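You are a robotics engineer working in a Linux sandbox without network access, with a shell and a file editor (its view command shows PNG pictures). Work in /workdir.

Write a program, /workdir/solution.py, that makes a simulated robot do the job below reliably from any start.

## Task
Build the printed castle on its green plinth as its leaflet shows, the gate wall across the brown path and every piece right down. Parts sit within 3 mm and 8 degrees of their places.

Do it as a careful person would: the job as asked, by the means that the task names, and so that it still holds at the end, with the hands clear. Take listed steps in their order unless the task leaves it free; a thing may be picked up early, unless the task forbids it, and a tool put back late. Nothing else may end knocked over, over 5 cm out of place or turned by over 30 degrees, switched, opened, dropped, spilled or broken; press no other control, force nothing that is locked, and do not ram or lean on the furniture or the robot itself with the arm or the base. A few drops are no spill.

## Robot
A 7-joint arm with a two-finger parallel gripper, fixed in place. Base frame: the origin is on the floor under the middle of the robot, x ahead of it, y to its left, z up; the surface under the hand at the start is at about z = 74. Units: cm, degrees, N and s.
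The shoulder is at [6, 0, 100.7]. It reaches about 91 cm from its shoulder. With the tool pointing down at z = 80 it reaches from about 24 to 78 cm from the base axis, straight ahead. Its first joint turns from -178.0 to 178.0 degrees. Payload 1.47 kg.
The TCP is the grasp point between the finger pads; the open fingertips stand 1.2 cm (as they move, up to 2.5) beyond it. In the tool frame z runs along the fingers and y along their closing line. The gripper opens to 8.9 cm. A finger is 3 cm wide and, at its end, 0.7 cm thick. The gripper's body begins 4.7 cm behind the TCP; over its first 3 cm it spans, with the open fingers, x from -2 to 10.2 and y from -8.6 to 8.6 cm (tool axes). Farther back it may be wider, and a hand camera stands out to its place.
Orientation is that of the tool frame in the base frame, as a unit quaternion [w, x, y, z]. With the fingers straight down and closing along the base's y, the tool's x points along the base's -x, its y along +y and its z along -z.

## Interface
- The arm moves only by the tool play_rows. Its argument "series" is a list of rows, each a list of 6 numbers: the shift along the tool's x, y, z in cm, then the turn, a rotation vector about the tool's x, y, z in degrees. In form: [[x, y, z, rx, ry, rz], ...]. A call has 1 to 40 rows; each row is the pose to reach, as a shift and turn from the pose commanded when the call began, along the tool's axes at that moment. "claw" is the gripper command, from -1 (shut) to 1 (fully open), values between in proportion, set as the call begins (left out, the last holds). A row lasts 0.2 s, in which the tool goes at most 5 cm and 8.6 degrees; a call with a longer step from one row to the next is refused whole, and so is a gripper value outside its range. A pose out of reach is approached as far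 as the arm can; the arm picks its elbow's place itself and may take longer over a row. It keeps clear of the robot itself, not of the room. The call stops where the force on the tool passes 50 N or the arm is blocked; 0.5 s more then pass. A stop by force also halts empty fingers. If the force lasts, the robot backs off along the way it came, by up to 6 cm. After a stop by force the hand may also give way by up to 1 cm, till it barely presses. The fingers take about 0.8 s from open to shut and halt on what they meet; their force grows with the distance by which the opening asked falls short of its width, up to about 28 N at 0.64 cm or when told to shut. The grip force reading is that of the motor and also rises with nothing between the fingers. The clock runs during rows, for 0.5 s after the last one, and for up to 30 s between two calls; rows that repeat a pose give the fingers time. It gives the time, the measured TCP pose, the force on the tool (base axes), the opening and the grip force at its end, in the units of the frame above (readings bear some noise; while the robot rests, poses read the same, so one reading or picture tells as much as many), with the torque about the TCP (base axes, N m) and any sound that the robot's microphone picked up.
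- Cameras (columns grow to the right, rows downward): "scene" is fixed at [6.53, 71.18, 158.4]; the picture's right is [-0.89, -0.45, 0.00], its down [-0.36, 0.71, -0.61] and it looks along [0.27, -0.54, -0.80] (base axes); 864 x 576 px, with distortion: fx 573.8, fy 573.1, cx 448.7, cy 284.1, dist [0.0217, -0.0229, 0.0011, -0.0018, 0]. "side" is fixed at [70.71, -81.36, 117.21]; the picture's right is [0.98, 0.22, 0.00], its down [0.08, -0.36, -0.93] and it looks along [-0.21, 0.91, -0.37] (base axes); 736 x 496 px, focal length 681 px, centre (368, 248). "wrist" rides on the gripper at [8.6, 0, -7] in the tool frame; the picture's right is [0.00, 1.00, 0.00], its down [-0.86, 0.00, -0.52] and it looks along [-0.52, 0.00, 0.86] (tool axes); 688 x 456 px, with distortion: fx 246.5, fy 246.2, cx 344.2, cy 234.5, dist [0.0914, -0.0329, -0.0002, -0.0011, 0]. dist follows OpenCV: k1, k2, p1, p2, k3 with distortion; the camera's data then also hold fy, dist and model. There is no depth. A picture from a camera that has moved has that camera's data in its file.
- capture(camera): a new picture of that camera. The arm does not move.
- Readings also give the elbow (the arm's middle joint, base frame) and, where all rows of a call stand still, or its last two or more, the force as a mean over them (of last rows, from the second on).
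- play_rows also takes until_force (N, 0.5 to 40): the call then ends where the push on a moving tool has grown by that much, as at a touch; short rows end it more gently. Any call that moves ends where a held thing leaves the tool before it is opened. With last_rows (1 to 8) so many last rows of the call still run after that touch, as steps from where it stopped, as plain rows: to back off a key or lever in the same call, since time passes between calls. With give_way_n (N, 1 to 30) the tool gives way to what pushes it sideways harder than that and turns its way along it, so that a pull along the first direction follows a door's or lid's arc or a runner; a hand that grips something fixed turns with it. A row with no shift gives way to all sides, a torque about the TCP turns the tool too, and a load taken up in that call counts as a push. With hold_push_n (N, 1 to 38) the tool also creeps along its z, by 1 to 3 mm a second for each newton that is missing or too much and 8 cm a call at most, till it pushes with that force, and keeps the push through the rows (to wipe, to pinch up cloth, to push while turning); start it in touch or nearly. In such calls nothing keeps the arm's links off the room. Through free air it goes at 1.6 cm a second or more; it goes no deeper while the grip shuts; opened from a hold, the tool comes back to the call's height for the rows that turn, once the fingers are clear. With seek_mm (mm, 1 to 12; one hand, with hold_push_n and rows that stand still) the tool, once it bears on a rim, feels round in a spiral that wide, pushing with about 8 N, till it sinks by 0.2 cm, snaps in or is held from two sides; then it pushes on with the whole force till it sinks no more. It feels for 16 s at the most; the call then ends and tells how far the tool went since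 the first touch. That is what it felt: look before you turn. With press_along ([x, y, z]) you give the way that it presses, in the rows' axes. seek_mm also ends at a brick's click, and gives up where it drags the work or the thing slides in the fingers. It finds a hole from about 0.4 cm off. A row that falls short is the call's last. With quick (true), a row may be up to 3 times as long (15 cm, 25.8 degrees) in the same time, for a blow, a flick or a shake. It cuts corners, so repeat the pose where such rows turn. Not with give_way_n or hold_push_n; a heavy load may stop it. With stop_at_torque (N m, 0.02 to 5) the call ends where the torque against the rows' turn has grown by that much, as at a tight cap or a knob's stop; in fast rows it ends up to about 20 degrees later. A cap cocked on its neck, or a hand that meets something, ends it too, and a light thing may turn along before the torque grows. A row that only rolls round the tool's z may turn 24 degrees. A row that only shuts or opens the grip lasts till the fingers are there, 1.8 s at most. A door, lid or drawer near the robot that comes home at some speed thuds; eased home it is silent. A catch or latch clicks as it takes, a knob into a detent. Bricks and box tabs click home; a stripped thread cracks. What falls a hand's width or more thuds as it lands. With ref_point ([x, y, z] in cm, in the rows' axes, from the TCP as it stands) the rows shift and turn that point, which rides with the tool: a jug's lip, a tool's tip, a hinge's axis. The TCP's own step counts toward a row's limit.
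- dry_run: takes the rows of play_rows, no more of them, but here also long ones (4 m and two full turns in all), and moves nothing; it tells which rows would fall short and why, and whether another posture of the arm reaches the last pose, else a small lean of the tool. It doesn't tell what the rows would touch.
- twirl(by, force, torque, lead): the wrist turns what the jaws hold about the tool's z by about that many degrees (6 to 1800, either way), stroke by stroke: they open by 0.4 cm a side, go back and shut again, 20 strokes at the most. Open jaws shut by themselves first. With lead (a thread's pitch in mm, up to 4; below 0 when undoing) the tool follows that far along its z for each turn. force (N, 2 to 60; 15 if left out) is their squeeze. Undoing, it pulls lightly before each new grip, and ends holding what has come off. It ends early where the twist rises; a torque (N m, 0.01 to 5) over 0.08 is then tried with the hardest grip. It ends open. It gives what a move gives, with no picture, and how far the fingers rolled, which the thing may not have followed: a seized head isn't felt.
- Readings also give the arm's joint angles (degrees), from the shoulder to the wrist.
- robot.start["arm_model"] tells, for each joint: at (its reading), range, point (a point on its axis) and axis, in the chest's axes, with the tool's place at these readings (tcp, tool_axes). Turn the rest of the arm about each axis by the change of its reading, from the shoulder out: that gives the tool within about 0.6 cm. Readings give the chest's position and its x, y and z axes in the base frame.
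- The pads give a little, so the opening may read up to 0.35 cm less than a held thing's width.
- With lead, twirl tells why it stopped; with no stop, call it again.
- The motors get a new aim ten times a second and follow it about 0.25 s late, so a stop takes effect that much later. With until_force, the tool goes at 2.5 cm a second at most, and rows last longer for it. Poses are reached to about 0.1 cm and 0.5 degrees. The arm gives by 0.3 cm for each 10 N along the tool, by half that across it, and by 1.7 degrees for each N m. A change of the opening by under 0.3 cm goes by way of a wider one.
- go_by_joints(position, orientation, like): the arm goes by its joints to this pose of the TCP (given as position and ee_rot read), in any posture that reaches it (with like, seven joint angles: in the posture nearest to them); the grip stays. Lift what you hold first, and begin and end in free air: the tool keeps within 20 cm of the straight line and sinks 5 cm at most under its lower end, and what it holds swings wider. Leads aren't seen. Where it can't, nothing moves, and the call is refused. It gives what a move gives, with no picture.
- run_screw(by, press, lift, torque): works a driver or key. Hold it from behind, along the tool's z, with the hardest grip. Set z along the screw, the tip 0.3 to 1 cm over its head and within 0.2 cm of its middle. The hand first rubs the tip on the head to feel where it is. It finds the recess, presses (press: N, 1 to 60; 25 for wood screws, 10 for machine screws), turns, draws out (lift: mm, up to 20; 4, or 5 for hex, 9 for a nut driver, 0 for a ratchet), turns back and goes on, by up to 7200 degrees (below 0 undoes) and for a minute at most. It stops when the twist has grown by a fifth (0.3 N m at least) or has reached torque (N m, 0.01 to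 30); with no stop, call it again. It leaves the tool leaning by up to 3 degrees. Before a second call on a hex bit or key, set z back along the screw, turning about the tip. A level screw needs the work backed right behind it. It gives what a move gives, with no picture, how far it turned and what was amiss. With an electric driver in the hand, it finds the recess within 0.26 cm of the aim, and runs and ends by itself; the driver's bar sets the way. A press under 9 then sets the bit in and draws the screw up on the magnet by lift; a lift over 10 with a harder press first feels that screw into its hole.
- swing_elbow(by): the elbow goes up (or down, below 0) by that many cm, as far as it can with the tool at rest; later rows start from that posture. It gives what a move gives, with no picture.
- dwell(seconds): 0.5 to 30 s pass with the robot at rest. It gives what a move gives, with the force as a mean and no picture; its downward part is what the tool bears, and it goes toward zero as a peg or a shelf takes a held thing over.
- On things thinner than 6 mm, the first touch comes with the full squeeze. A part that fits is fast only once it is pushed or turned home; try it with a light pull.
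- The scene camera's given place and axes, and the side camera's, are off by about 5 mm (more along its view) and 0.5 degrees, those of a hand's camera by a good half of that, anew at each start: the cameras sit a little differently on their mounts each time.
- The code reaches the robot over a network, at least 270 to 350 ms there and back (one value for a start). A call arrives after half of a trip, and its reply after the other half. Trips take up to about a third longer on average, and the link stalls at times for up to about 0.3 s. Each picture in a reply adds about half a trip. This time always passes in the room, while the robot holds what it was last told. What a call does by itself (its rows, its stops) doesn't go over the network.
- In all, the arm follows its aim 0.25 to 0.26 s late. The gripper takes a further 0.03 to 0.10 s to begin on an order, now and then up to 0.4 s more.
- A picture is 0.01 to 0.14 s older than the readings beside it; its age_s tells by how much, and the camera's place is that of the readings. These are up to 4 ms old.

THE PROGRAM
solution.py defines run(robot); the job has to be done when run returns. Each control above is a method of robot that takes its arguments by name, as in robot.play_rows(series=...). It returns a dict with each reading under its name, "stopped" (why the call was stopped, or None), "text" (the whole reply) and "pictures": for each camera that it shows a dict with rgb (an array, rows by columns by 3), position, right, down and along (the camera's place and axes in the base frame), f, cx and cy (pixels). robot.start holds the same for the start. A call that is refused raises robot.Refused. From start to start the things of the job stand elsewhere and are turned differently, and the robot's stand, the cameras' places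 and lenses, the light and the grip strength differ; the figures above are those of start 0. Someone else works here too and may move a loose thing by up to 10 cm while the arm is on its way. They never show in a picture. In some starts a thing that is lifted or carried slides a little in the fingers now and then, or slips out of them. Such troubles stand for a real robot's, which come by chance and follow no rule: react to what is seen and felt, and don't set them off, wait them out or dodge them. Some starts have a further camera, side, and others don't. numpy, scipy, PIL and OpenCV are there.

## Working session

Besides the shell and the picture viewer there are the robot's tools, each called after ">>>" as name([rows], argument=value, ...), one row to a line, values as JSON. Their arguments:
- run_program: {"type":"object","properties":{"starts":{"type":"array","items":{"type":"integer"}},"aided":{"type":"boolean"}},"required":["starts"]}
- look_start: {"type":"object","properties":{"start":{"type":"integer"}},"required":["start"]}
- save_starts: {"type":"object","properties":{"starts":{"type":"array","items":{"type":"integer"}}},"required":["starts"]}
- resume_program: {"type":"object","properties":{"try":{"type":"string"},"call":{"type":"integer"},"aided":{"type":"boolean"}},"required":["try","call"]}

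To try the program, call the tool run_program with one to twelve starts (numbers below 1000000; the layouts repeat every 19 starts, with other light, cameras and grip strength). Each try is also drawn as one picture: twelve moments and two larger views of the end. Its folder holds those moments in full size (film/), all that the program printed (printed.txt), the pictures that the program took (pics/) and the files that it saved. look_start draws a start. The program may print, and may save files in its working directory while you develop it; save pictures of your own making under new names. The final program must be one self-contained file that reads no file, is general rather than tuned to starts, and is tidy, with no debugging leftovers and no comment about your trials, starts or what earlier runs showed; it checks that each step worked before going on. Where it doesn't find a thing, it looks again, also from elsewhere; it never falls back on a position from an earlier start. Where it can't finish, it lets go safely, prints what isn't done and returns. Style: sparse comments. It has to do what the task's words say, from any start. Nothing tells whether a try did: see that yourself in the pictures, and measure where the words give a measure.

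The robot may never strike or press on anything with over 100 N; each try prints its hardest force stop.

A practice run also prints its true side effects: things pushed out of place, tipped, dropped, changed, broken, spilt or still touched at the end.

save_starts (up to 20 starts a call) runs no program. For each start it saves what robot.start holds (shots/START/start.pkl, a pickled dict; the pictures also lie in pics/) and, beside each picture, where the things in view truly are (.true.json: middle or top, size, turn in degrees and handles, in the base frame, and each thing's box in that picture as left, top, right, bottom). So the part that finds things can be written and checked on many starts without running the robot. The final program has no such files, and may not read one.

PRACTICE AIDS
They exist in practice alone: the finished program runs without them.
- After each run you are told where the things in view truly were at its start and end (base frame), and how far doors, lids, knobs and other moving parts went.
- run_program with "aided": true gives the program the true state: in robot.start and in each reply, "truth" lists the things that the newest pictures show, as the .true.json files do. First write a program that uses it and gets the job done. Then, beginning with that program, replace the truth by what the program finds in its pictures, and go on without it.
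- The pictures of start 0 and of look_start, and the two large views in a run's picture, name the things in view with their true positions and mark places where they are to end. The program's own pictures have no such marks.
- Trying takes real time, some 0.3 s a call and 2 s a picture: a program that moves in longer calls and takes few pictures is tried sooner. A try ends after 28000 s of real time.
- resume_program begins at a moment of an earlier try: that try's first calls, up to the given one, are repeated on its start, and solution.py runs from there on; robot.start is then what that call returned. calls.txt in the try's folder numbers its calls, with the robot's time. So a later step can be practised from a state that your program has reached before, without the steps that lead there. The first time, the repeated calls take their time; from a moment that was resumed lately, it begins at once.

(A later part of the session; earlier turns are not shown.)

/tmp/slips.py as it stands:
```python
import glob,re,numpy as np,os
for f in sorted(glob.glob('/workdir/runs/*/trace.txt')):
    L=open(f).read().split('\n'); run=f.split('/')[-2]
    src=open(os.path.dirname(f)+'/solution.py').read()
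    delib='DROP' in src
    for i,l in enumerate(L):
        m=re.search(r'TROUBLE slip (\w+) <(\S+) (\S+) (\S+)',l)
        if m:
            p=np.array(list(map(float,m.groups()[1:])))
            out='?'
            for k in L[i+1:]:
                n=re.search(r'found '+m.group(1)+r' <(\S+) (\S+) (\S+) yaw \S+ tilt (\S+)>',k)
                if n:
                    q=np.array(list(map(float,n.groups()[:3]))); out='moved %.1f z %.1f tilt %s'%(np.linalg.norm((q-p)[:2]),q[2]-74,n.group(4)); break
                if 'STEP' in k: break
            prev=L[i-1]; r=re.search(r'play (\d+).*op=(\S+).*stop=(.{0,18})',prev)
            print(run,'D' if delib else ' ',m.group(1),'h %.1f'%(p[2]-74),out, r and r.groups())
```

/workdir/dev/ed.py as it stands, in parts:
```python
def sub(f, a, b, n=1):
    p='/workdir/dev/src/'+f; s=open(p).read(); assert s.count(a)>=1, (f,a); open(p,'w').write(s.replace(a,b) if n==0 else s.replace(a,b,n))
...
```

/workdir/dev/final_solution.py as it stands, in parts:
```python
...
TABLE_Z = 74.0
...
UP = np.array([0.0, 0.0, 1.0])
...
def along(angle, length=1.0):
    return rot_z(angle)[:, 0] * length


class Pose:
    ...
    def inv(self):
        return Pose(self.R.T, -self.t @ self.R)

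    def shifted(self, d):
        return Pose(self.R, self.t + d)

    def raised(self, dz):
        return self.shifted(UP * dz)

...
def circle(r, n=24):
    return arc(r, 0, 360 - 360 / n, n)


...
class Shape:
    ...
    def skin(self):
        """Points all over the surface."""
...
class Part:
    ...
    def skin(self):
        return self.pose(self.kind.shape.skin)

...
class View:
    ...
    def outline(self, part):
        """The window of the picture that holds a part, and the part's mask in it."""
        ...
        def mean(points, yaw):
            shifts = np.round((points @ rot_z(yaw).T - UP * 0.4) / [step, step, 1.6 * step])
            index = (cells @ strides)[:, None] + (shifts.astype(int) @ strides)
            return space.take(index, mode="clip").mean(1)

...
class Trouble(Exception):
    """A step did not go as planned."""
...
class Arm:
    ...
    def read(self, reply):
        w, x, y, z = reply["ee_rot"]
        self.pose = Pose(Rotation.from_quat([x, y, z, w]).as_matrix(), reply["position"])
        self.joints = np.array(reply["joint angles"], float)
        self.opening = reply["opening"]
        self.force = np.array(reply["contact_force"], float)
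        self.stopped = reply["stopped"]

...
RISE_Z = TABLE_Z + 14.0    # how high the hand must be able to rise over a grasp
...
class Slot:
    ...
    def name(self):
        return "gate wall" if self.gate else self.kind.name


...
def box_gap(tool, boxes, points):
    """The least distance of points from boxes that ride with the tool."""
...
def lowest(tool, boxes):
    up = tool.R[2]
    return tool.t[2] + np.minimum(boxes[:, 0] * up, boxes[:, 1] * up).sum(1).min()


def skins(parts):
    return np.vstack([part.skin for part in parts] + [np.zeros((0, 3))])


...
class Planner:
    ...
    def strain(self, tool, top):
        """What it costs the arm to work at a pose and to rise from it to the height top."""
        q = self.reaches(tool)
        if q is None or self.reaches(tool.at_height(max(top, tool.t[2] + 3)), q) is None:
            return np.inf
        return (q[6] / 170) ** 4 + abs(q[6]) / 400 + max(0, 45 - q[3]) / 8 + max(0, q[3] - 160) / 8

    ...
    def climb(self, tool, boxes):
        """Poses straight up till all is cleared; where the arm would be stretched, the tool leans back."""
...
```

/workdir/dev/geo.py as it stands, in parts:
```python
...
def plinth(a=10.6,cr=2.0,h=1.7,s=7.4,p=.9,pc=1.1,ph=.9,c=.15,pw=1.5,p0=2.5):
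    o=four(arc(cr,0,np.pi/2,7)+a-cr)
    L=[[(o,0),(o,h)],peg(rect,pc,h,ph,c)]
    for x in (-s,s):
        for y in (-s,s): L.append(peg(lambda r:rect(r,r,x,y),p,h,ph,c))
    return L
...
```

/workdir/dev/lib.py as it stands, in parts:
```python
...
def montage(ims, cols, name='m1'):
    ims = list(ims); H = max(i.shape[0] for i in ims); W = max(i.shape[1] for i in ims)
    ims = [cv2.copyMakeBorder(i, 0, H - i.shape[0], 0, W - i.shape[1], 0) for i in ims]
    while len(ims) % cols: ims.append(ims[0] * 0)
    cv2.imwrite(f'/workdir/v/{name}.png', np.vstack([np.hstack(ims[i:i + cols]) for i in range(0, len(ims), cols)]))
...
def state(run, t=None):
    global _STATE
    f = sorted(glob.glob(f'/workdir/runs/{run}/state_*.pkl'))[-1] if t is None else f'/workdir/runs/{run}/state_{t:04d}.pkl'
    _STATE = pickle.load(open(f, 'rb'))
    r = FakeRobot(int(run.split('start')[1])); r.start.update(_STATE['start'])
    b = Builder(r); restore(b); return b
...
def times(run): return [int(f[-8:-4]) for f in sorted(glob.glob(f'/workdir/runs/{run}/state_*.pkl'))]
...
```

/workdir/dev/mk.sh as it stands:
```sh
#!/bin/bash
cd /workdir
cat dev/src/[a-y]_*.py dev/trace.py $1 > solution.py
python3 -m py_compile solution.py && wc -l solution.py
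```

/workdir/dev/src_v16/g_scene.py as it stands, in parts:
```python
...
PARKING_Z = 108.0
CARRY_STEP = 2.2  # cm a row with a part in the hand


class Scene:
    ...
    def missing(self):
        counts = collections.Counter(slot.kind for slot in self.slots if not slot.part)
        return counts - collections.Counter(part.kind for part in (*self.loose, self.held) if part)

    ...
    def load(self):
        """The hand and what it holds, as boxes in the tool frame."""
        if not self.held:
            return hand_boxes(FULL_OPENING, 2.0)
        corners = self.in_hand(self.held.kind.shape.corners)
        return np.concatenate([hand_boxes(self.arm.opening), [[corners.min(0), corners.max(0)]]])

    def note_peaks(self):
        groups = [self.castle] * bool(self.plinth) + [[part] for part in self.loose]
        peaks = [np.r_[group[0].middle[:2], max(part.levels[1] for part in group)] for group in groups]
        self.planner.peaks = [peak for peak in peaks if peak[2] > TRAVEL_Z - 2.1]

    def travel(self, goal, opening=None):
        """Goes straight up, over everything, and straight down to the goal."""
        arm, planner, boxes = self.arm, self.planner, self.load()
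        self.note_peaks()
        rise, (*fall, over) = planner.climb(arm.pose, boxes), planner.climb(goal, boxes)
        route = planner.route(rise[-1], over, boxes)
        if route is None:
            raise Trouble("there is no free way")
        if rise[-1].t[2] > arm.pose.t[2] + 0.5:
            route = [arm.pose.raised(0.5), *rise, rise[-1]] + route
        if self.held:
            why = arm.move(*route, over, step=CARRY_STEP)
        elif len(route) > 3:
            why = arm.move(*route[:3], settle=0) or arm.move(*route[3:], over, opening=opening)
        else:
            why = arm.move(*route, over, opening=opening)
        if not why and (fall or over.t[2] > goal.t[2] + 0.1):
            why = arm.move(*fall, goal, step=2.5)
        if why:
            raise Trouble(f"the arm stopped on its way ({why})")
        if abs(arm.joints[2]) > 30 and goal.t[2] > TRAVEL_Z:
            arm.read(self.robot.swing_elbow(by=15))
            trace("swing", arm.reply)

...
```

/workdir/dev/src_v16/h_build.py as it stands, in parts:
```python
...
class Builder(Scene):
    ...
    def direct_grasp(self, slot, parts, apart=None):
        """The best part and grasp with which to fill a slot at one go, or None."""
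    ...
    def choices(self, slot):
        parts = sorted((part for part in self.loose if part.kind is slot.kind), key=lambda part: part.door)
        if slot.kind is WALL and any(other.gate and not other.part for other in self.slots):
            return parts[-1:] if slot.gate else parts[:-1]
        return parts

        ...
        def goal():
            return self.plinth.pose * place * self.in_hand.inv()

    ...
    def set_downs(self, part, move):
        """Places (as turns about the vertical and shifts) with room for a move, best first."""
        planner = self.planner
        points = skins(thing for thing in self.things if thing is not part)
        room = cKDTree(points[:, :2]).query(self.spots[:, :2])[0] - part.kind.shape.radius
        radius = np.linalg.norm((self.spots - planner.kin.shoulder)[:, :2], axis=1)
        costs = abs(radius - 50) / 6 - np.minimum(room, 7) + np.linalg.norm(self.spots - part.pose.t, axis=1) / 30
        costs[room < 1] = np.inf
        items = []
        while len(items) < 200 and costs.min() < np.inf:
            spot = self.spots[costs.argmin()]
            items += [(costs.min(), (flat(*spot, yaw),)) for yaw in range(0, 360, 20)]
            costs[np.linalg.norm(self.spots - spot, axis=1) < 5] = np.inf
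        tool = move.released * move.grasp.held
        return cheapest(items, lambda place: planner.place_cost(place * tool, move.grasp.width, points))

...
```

View /workdir/runs/037_start441/film.png

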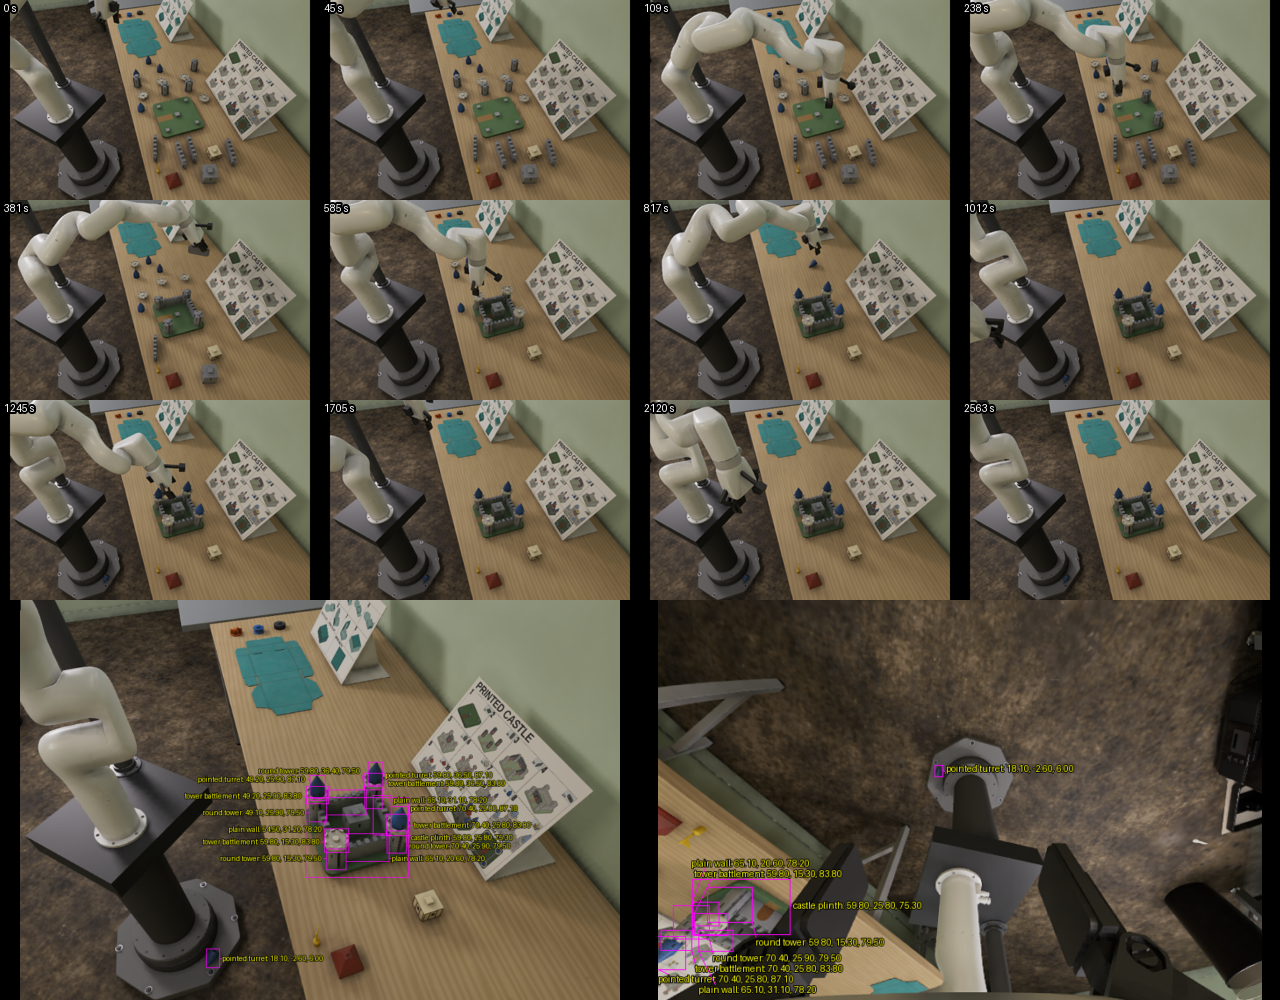

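```bash
cd /workdir && python3 /tmp/slips.py | grep -v " D " | cut -c1-120; sed -n '/^def ground/,/^def /p' dev/src/d_search.py dev/src/d_tumbled.py
```

```text
009_start2   wall h 11.4 ? ('16', '0.01', 'stopped in row 9: ')
011_start0   battlement h 13.4 ? ('25', '0.00', 'stopped in row 24:')
011_start5   wall h 11.2 moved 0.7 z 0.0 tilt 0.0 ('30', '0.00', 'stopped in row 8: ')
012_start0   tower h 9.9 moved 0.1 z 0.0 tilt 0.0 None
012_start0   tower h 11.8 moved 1.2 z 0.0 tilt 0.0 ('24', '0.01', 'stopped in row 11:')
012_start0   tower h 13.1 moved 1.3 z 2.2 tilt 90.0 None
012_start0   wall h 13.3 moved 6.2 z 0.7 tilt 90.0 None
012_start0   battlement h 13.2 moved 23.5 z 3.0 tilt 78.6 None
012_start1   tower h 11.8 moved 1.6 z 2.2 tilt 90.0 None
012_start1   tower h 9.9 moved 0.2 z 0.0 tilt 0.0 ('29', '0.00', 'stopped in row 8: ')
012_start1   wall h 13.4 moved 1.6 z 2.3 tilt 90.0 None
012_start10   tower h 11.3 moved 1.9 z 1.6 tilt 0.0 None
012_start10   tower h 11.9 moved 0.1 z 1.6 tilt 0.0 None
012_start10   wall h 13.0 moved 5.0 z 2.4 tilt 103.3 None
012_start10   wall h 18.3 moved 3.9 z 0.7 tilt 90.0 None
012_start10   wall h 11.5 moved 0.2 z 0.0 tilt 0.0 None
012_start10   keep h 13.4 moved 7.8 z 5.7 tilt 103.4 None
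012_start10   tower h 16.3 moved 29.7 z 2.2 tilt 90.0 None
012_start11   tower h 11.3 moved 3.7 z 1.6 tilt 0.0 None
012_start11   tower h 13.4 moved 6.1 z 2.2 tilt 90.0 None
012_start11   tower h 10.1 ? None
012_start2   tower h 12.7 moved 3.3 z 2.2 tilt 90.0 None
012_start2   tower h 10.7 moved 0.0 z 0.0 tilt 0.0 None
012_start2   tower h 11.8 moved 8.0 z 0.0 tilt 0.0 ('33', '0.01', 'stopped in row 15:')
012_start2   tower h 11.9 moved 6.3 z 2.2 tilt 90.0 ('31', '0.00', 'stopped in row 31:')
012_start2   tower h 15.1 moved 6.5 z 2.2 tilt 90.0 None
012_start2   keep h 13.4 moved 0.2 z 0.0 tilt 0.0 ('28', '0.00', 'stopped in row 28:')
012_start2   battlement h 14.4 moved 6.0 z 2.3 tilt 180.0 None
012_start2   battlement h 13.5 moved 1.6 z 0.0 tilt 0.0 None
012_start2   turret h 11.3 moved 0.0 z 0.0 tilt 0.0 None
012_start2   roof h 18.9 moved 0.3 z 12.1 tilt 0.0 None
012_start5   tower h 11.5 moved 3.3 z 2.2 tilt 90.0 None
012_start5   tower h 10.0 moved 0.1 z 0.0 tilt 0.0 ('9', '0.02', 'stopped in row 9: ')
012_start5   wall h 11.8 moved 2.8 z 0.7 tilt 90.0 None
012_start5   battlement h 13.0 moved 1.7 z 0.0 tilt 0.0 None
012_start8   tower h 11.0 moved 3.0 z 3.8 tilt 103.8 None
012_start8   tower h 11.6 moved 0.7 z 1.6 tilt 0.0 None
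012_start8   tower h 11.8 moved 1.1 z 1.6 tilt 0.0 None
012_start8   wall h 13.2 moved 10.1 z 0.7 tilt 71.7 None
012_start8   wall h 13.1 moved 4.4 z 0.7 tilt 90.0 None
012_start9   tower h 10.0 moved 12.0 z 2.2 tilt 90.0 None
012_start9   tower h 11.2 moved 2.0 z 3.9 tilt 90.0 None
012_start9   wall h 11.9 moved 1.1 z 1.0 tilt 10.3 None
012_start9   wall h 11.9 moved 7.0 z 0.7 tilt 68.9 None
012_start9   wall h 11.8 moved 0.1 z 0.0 tilt 0.0 None
012_start9   keep h 12.6 moved 9.3 z 2.6 tilt 90.0 None
012_start9   battlement h 13.1 moved 5.9 z 0.0 tilt 0.0 None
012_start9   turret h 14.2 moved 0.1 z 1.7 tilt 0.0 None
013_start104   wall h 10.4 moved 0.7 z 0.7 tilt 90.0 ('23', '0.00', 'stopped in row 9: ')
013_start13   turret h 17.3 moved 5.3 z 2.6 tilt 114.6 ('40', '0.03', 'stopped in row 22:')
014_start196   keep h 12.1 moved 7.6 z 0.0 tilt 0.0 ('23', '0.00', 'stopped in row 17:')
014_start196   flag h 16.0 moved 4.2 z 0.8 tilt 90.0 ('34', '0.00', 'stopped in row 17:')
014_start197   tower h 12.2 moved 2.6 z 0.0 tilt 0.0 ('30', '0.02', 'stopped in row 11:')
014_start197   roof h 10.9 moved 0.4 z 0.0 tilt 0.0 ('32', '0.00', 'stopped in row 7: ')
014_start197   flag h 19.4 moved 1.8 z 0.8 tilt 90.0 ('29', '0.00', 'stopped in row 14:')
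030_start400   tower h 12.1 moved 7.3 z 0.0 tilt 0.0 ('27', '0.00', 'stopped in row 25:')
030_start400   turret h 17.0 moved 3.1 z 0.0 tilt 0.0 ('29', '0.00', 'stopped in row 13:')
030_start406   tower h 11.8 moved 1.5 z 2.2 tilt 90.0 ('30', '0.02', 'stopped in row 9: ')
030_start409   storey h 10.6 moved 8.7 z 2.3 tilt 90.0 ('38', '0.00', 'stopped in row 10:')
031_start412   tower h 11.5 moved 0.5 z 0.0 tilt 0.0 ('31', '0.00', 'stopped in row 8: ')
031_start412   tower h 11.3 moved 63.3 z 0.0 tilt 0.0 ('31', '0.00', 'stopped in row 9: ')
031_start412   tower h 10.2 moved 1.0 z 0.0 tilt 0.0 ('17', '1.97', "None ['mean force:")
031_start415   wall h 11.6 moved 0.7 z 0.7 tilt 90.0 ('31', '0.01', 'stopped in row 9: ')
031_start424   storey h 12.0 moved 2.3 z 0.0 tilt 0.0 ('28', '0.01', 'stopped in row 10:')
031_start424   storey h 11.0 moved 0.5 z 0.0 tilt 0.0 ('30', '0.00', 'stopped in row 8: ')
036_start415   battlement h 13.4 moved 10.2 z 2.3 tilt 180.0 ('21', '0.02', 'stopped in row 17:')
036_start415   roof h 10.7 moved 1.3 z -0.0 tilt 7.0 ('36', '0.00', 'stopped in row 8: ')
036_start415   roof h 14.7 moved 4.2 z 2.8 tilt 121.7 ('28', '0.01', 'stopped in row 12:')
037_start1034   battlement h 13.7 moved 8.4 z 0.0 tilt 0.0 ('35', '0.00', 'stopped in row 24:')
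037_start1052   keep h 14.7 moved 4.6 z 2.6 tilt 90.0 ('40', '0.00', 'stopped in row 40:')
037_start441   battlement h 9.9 moved 1.1 z 0.0 tilt 0.0 ('40', '0.00', 'stopped in row 9: ')
037_start441   turret h 10.2 moved 17.5 z 2.6 tilt 114.9 ('40', '0.00', 'stopped in row 9: ')
037_start441   turret h 2.5 moved 8.9 z 1.8 tilt 90.0 ('5', '0.01', 'stopped in row 5: ')
037_start441   turret h 12.5 ? ('32', '0.01', 'stopped in row 24:')
037_start442   wall h 10.1 moved 0.7 z 0.0 tilt 0.0 ('31', '0.00', 'stopped in row 8: ')
037_start442   battlement h 13.2 moved 14.7 z 2.3 tilt 180.0 ('23', '0.02', 'stopped in row 16:')
037_start442   battlement h 13.7 moved 0.7 z 2.3 tilt 180.0 ('32', '0.01', 'stopped in row 9: ')
037_start442   battlement h 12.2 moved 2.0 z 0.0 tilt 0.0 ('32', '0.00', 'stopped in row 13:')
037_start442   turret h 12.0 moved 3.7 z 0.0 tilt 0.0 ('29', '0.00', 'stopped in row 11:')
037_start442   turret h 11.4 moved 7.9 z 0.0 tilt 0.0 ('40', '0.00', 'stopped in row 15:')
def ground(views, area, known):
    """Points where a part could lie, spots well within the bench, and points on other jobs' things."""
    xs, ys = (np.arange(a, b, 0.7) for a, b in area.T)
    cells = np.array(list(itertools.product(xs, ys, [TABLE_Z])))
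    votes = np.zeros((3, len(cells)))
    for view in views:
        pixels = view.project(cells + UP * 0.3)
        index = np.nonzero(view.inside(pixels))[0]
        u, v = np.round(pixels[index]).astype(int).T
        free = ~view.cover([view.hand, *known], 4)[v, u]
        wood, bright = view.share(["wood", "timber"])[v, u], view.tint[v, u, 2] > -0.6
        votes[:, index] += free * np.array([np.ones(len(u)), wood * bright, (1 - wood) * bright])
    seen, bare, strewn = votes
    under, behind = np.zeros((2, len(cells)), bool)
    for part in known:
        local, corners = part.pose.local(cells)[:, :2], part.kind.shape.corners[:, :2]
        if part.kind is LEAFLET:
            behind |= (abs(local[:, 0]) < 21) & (local[:, 1] > 3)
        else:
            under |= (abs(local) < abs(corners).max(0) + 1.5).all(1)
    bench = (under | (bare > 0.6 * np.maximum(seen, 1)) & ~behind).reshape(len(xs), -1)
    room = ndimage.distance_transform_edt(ndimage.binary_closing(bench, iterations=2)) * 0.7
    patches = ndimage.label(room > 1.5)[0].ravel()
    top = np.isin(patches, patches[under]) & (patches > 0)
    rim = ConvexHull([part.middle[:2] for part in known]).equations
    near = (cells[:, :2] @ rim[:, :2].T + rim[:, 2]).max(1) < 8
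    spots = cells[top & near & (room.ravel() > 6.5)][::7]
    clutter = strewn > 0.8 * np.maximum(seen, 2)
    bulky = ndimage.uniform_filter(np.float32(clutter | behind).reshape(bench.shape), 15) > 0.4
    apart = ndimage.distance_transform_edt(~bulky).ravel() * 0.7 > 5.5
    return cells[top & (under | apart)], spots, cells[clutter] + UP * 1.8




# ---------------------------------------------------------------- finding fallen parts

MARGIN = 100  # pixels round a painted picture


def alike(kind, parts):
```

```bash
cd /workdir && cat > /tmp/e1.py <<'E'
exec(open('/workdir/dev/lib.py').read())
ims=[]; D=[]
for run in sorted(glob.glob('/workdir/runs/037_start*')):
    run=os.path.basename(run)
    b=state(run,times(run)[1])
    hull=ConvexHull(b.bench[:,:2]); rim=hull.equations
    d=lambda p: -(rim[:,:2]@p[:2]+rim[:,2]).max()
    ds=sorted(d(p.pose.t) for p in b.loose); D+=ds
    print(run,'plinth %.0f'%d(b.plinth.pose.t),np.round(ds).astype(int))
    im=np.full((340,260,3),255,np.uint8); f=lambda p:(int((p[0]+20)*2),int((98-p[1])*2))
    for p in b.bench: cv2.circle(im,f(p),1,(150,200,220),-1)
    for p in b.spots: cv2.circle(im,f(p),1,(0,160,0),-1)
    for p in b.things:
        for q in p.skin[::5]: cv2.circle(im,f(q),0,(0,0,200),-1)
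    cv2.polylines(im,[np.array([f(p) for p in hull.points[hull.vertices]])],True,(0,0,0))
    cv2.circle(im,f((6,0)),4,(200,0,0),-1); cv2.putText(im,run[9:],(5,330),0,0.5,(0,0,0)); ims.append(im)
montage(ims,6)
print(np.percentile(D,[5,10,20,30,40,50,75]))
E
python3 /tmp/e1.py
```

```text
037_start1034 plinth 24 [ 5  5  8  9 10 11 12 14 15 17 18 18 19 22 25 25 28 29 32 32]
037_start1040 plinth 16 [ 3  5  6  8 11 17 18 18 20 20 21 22 23 26 27 28 28 30 31 32]
037_start1042 plinth 20 [ 2  3  3  7  8 12 14 15 15 16 18 19 19 20 23 23 27 27 28 29]
037_start1052 plinth 21 [ 5  5  7  7  8  8 11 14 16 16 17 17 18 18 22 23 23 25 30 30]
037_start1055 plinth 21 [ 5  5  6  6  7  9 16 16 18 19 19 19 21 22 23 27 27 27 30 30]
037_start1060 plinth 25 [ 5  6  7  7 12 14 14 15 17 18 19 20 21 21 23 26 26 27 28 29]
037_start1068 plinth 21 [ 4  4  5  6  7  7  8 13 14 18 18 19 20 20 20 21 22 23 29 31]
037_start1077 plinth 24 [ 2  6  7  7  7  8 10 13 17 19 21 21 22 23 24 26 29 30 32 33]
037_start416 plinth 21 [ 4  4  5  6  8 10 13 14 14 15 15 16 17 19 20 20 24 25 27 29]
037_start440 plinth 21 [ 4  4  4  9  9 12 14 15 15 20 22 23 23 25 25 27 27 29 31 31]
037_start441 plinth 21 [ 4  4  5  6  7  7  8 13 14 18 18 19 20 20 20 20 22 22 28 29]
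037_start442 plinth 21 [ 4  4  4  5  9 11 12 14 15 20 20 21 25 26 26 28 30 31 31 33]
[ 4.13  5.06  7.37 11.64 15.24 17.95 23.2 ]
```

View /workdir/v/m1.png

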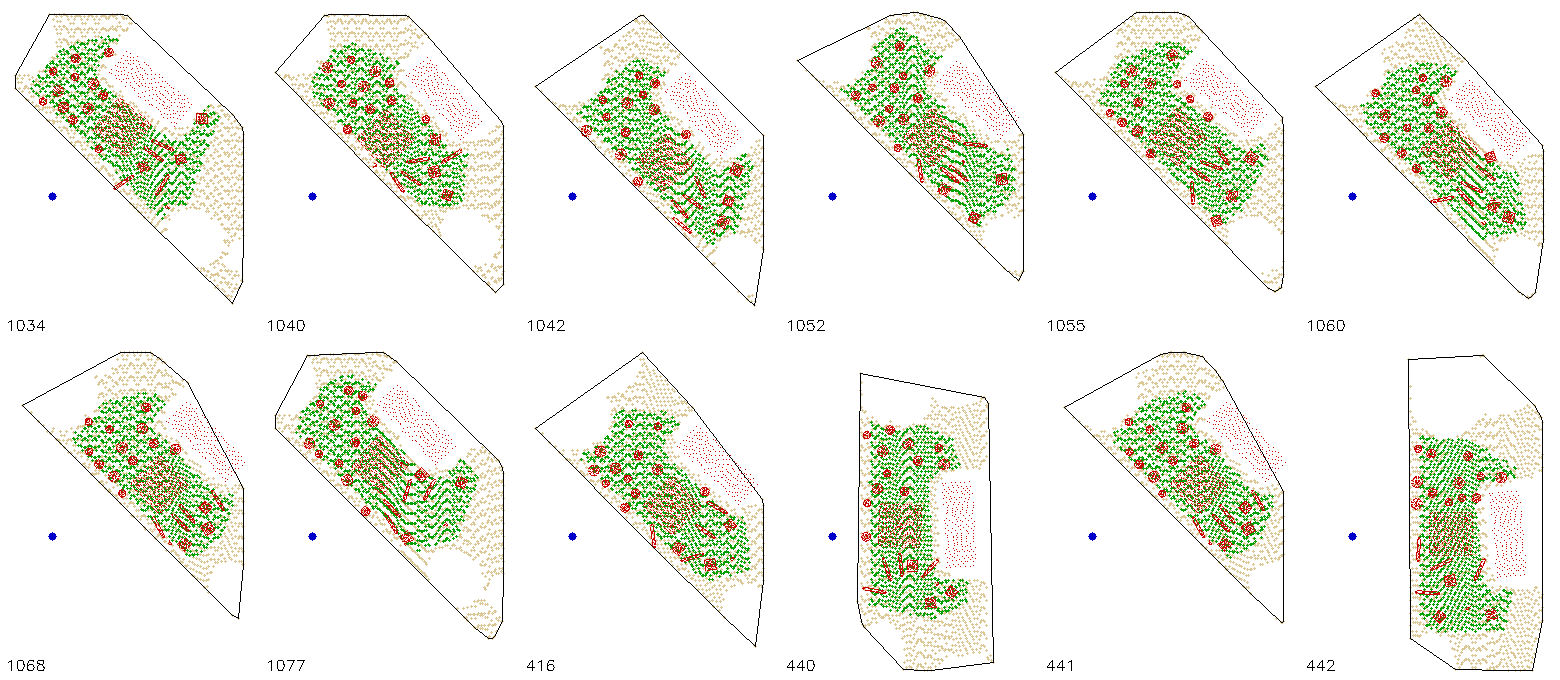

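```bash
cd /workdir && cp -r dev/src dev/src_v17 && python3 - <<'E'
exec(open('dev/ed.py').read())
sub('g_scene.py','''CARRY_STEP = 2.2  # cm a row with a part in the hand
''','''CARRY_STEP = 2.2  # cm a row with a part in the hand
INLAND = 16.0     # how far from the bench's edge parts are kept, where there is room
''')
sub('g_scene.py','''    def travel(self, goal, opening=None):
        """Goes straight up, over everything, and straight down to the goal."""
        arm, planner, boxes = self.arm, self.planner, self.load()
        self.note_peaks()
        rise, (*fall, over) = planner.climb(arm.pose, boxes), planner.climb(goal, boxes)
        route = planner.route(rise[-1], over, boxes)
        if route is None:
            raise Trouble("there is no free way")
        if rise[-1].t[2] > arm.pose.t[2] + 0.5:
            route = [arm.pose.raised(0.5), *rise, rise[-1]] + route
''','''    def margins(self, points):
        """How far points lie within the bench's outline."""
        sides = ConvexHull(self.bench[:, :2]).equations
        return -(np.asarray(points)[..., :2] @ sides[:, :2].T + sides[:, 2]).max(-1)

    def inland(self, boxes):
        """A low, free way by which a part just picked up leaves the bench's edge; it may be empty."""
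        start, middle, points = self.arm.pose, self.held.middle, skins(self.things)
        best, way = self.margins(middle) + 1, []
        if best > INLAND - 2 or lowest(start, boxes) > TABLE_Z + 1.5:
            return way
        for lift, angle in itertools.product((1.5, 4), range(0, 360, 15)):
            shifts = UP * lift + np.outer(np.arange(1, 15), along(angle))
            margins = self.margins(middle + shifts)
            for shift, margin, gain in zip(shifts, margins, np.diff(margins, prepend=self.margins(middle))):
                pose = start.shifted(shift)
                if gain < 0.4 or margin > INLAND or box_gap(pose, boxes, points) < 1.3:
                    break
                worth = margin - 0.5 * lift - 0.1 * np.linalg.norm(shift)
                if worth > best and self.planner.strain(pose, RISE_Z) < 3:
                    best, way = worth, [start.raised(lift)] * 2 + [pose] * 2
        return way

    def travel(self, goal, opening=None):
        """Goes straight up, over everything, and straight down to the goal."""
        arm, planner, boxes = self.arm, self.planner, self.load()
        self.note_peaks()
        aside = self.inland(boxes) if self.held else []
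        rise, (*fall, over) = planner.climb([arm.pose, *aside][-1], boxes), planner.climb(goal, boxes)
        route = planner.route(rise[-1], over, boxes)
        if route is None:
            raise Trouble("there is no free way")
        if rise[-1].t[2] > arm.pose.t[2] + 0.5:
            route = [arm.pose.raised(0.5), *aside, *rise, rise[-1]] + route
''')
sub('h_build.py','''        costs[room < 1] = np.inf
''','''        costs += 0.4 * np.maximum(INLAND + 4 - self.margins(self.spots), 0)
        costs[room < 1] = np.inf
''')
E
cat > /tmp/e2.py <<'E'
exec(open('/workdir/dev/lib.py').read())
rs=np.array([0.1]*25+[1.5]*15+[3.5]*10+[5,5.3,5.9,6,6.1,6.2,6.3,6.5,7,7.3,7.6,7.8,7.9,8,8.4,8.7,8.9,9.3,10.1,10.2,12,14.7,17.5,23.5,29.7,20,25])
risk=lambda d: np.mean(np.arccos(np.clip((d+1.5)/rs,-1,1))/np.pi)
A=[];B=[]
for run in sys.argv[1:]:
    out=[]; T=0
    for t in times(run)[1:]:
        b=state(run,t)
        if b.doubts or b.missing(): continue
        slot=next((s for s in b.slots if not s.part),None)
        if not slot: continue
        plan=b.direct_grasp(slot,b.choices(slot))
        if not plan: continue
        _,part,g=plan
        b.loose.remove(part); b.held=part; b.in_hand=g.held.inv(); b.arm.pose=part.pose*g.tool; b.arm.opening=g.width
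        t0=time.time(); way=b.inland(b.load()); T=max(T,time.time()-t0)
        d0=b.margins(part.middle); d1=b.margins(part.middle+way[-1].t-b.arm.pose.t) if way else d0
        A.append(risk(d0)); B.append(risk(d1))
        if d0<13: out.append('%s %.0f>%.0f%s'%(part.kind.name[:3],d0,d1,'^' if way and way[0].t[2]>b.arm.pose.t[2]+3 else ''))
    print(run,round(T,1),out,flush=True)
print(np.mean(A),np.mean(B))
E
python3 /tmp/e2.py 037_start1034 037_start1040 037_start1042 037_start1052 037_start1055 037_start1060 037_start1068 037_start1077 037_start416 037_start440 037_start442
```

```text
037_start1034 0.1 ['tow 9>16^', 'wal 5>15^', 'kee 6>16', 'kee 6>16', 'bat 10>16', 'tur 8>8', 'tur 5>16', 'fla 12>16']
037_start1040 0.1 ['tow 11>16', 'tow 6>16', 'wal 11>16', 'wal 5>16', 'bat 8>14', 'fla 7>16']
037_start1042 0.1 ['tow 3>16^', 'wal 8>15', 'wal 3>16', 'kee 5>16', 'kee 5>16', 'bat 7>16', 'bat 2>12', 'fla 12>16']
037_start1052 0.2 ['tow 8>15', 'tow 7>16', 'wal 5>11^', 'kee 6>16', 'bat 8>16^', 'tur 5>5', 'sto 7>16', 'roo 7>16']
037_start1055 0.2 ['tow 6>16^', 'tow 6>16', 'wal 7>16', 'kee 6>16', 'bat 9>16', 'tur 5>16', 'sto 5>14']
037_start1060 0.1 ['tow 7>16^', 'tow 7>15', 'tow 6>16^', 'wal 5>16', 'sto 6>16', 'fla 11>16']
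037_start1068 0.2 ['tow 6>16', 'wal 5>9^', 'bat 7>15', 'bat 6>15', 'tur 4>15^', 'tur 7>16', 'roo 8>15', 'fla 4>16']
037_start1077 0.2 ['tow 2>16^', 'wal 13>16', 'wal 7>16', 'bat 7>7', 'bat 7>16', 'tur 10>16', 'tur 6>16', 'roo 8>16']
037_start416 0.2 ['tow 13>16', 'tow 4>16', 'wal 10>16', 'wal 4>13^', 'bat 6>15', 'tur 5>16', 'roo 8>16', 'fla 6>16']
037_start440 0.2 ['tow 4>9^', 'tow 7>13^', 'wal 9>16', 'bat 9>15', 'bat 12>16', 'tur 4>16', 'tur 4>16']
037_start442 0.2 ['tow 12>16', 'tow 11>16', 'wal 9>15', 'wal 9>16', 'wal 4>7', 'bat 4>16', 'bat 4>16', 'tur 5>16', 'tur 7>16']
0.02180960629388806 0.009159370404870488
```

```bash
cd /workdir && dev/mk.sh && python3 dev/final.py
```

```text
2201 solution.py
unused function run
2123 lines; long: []
```

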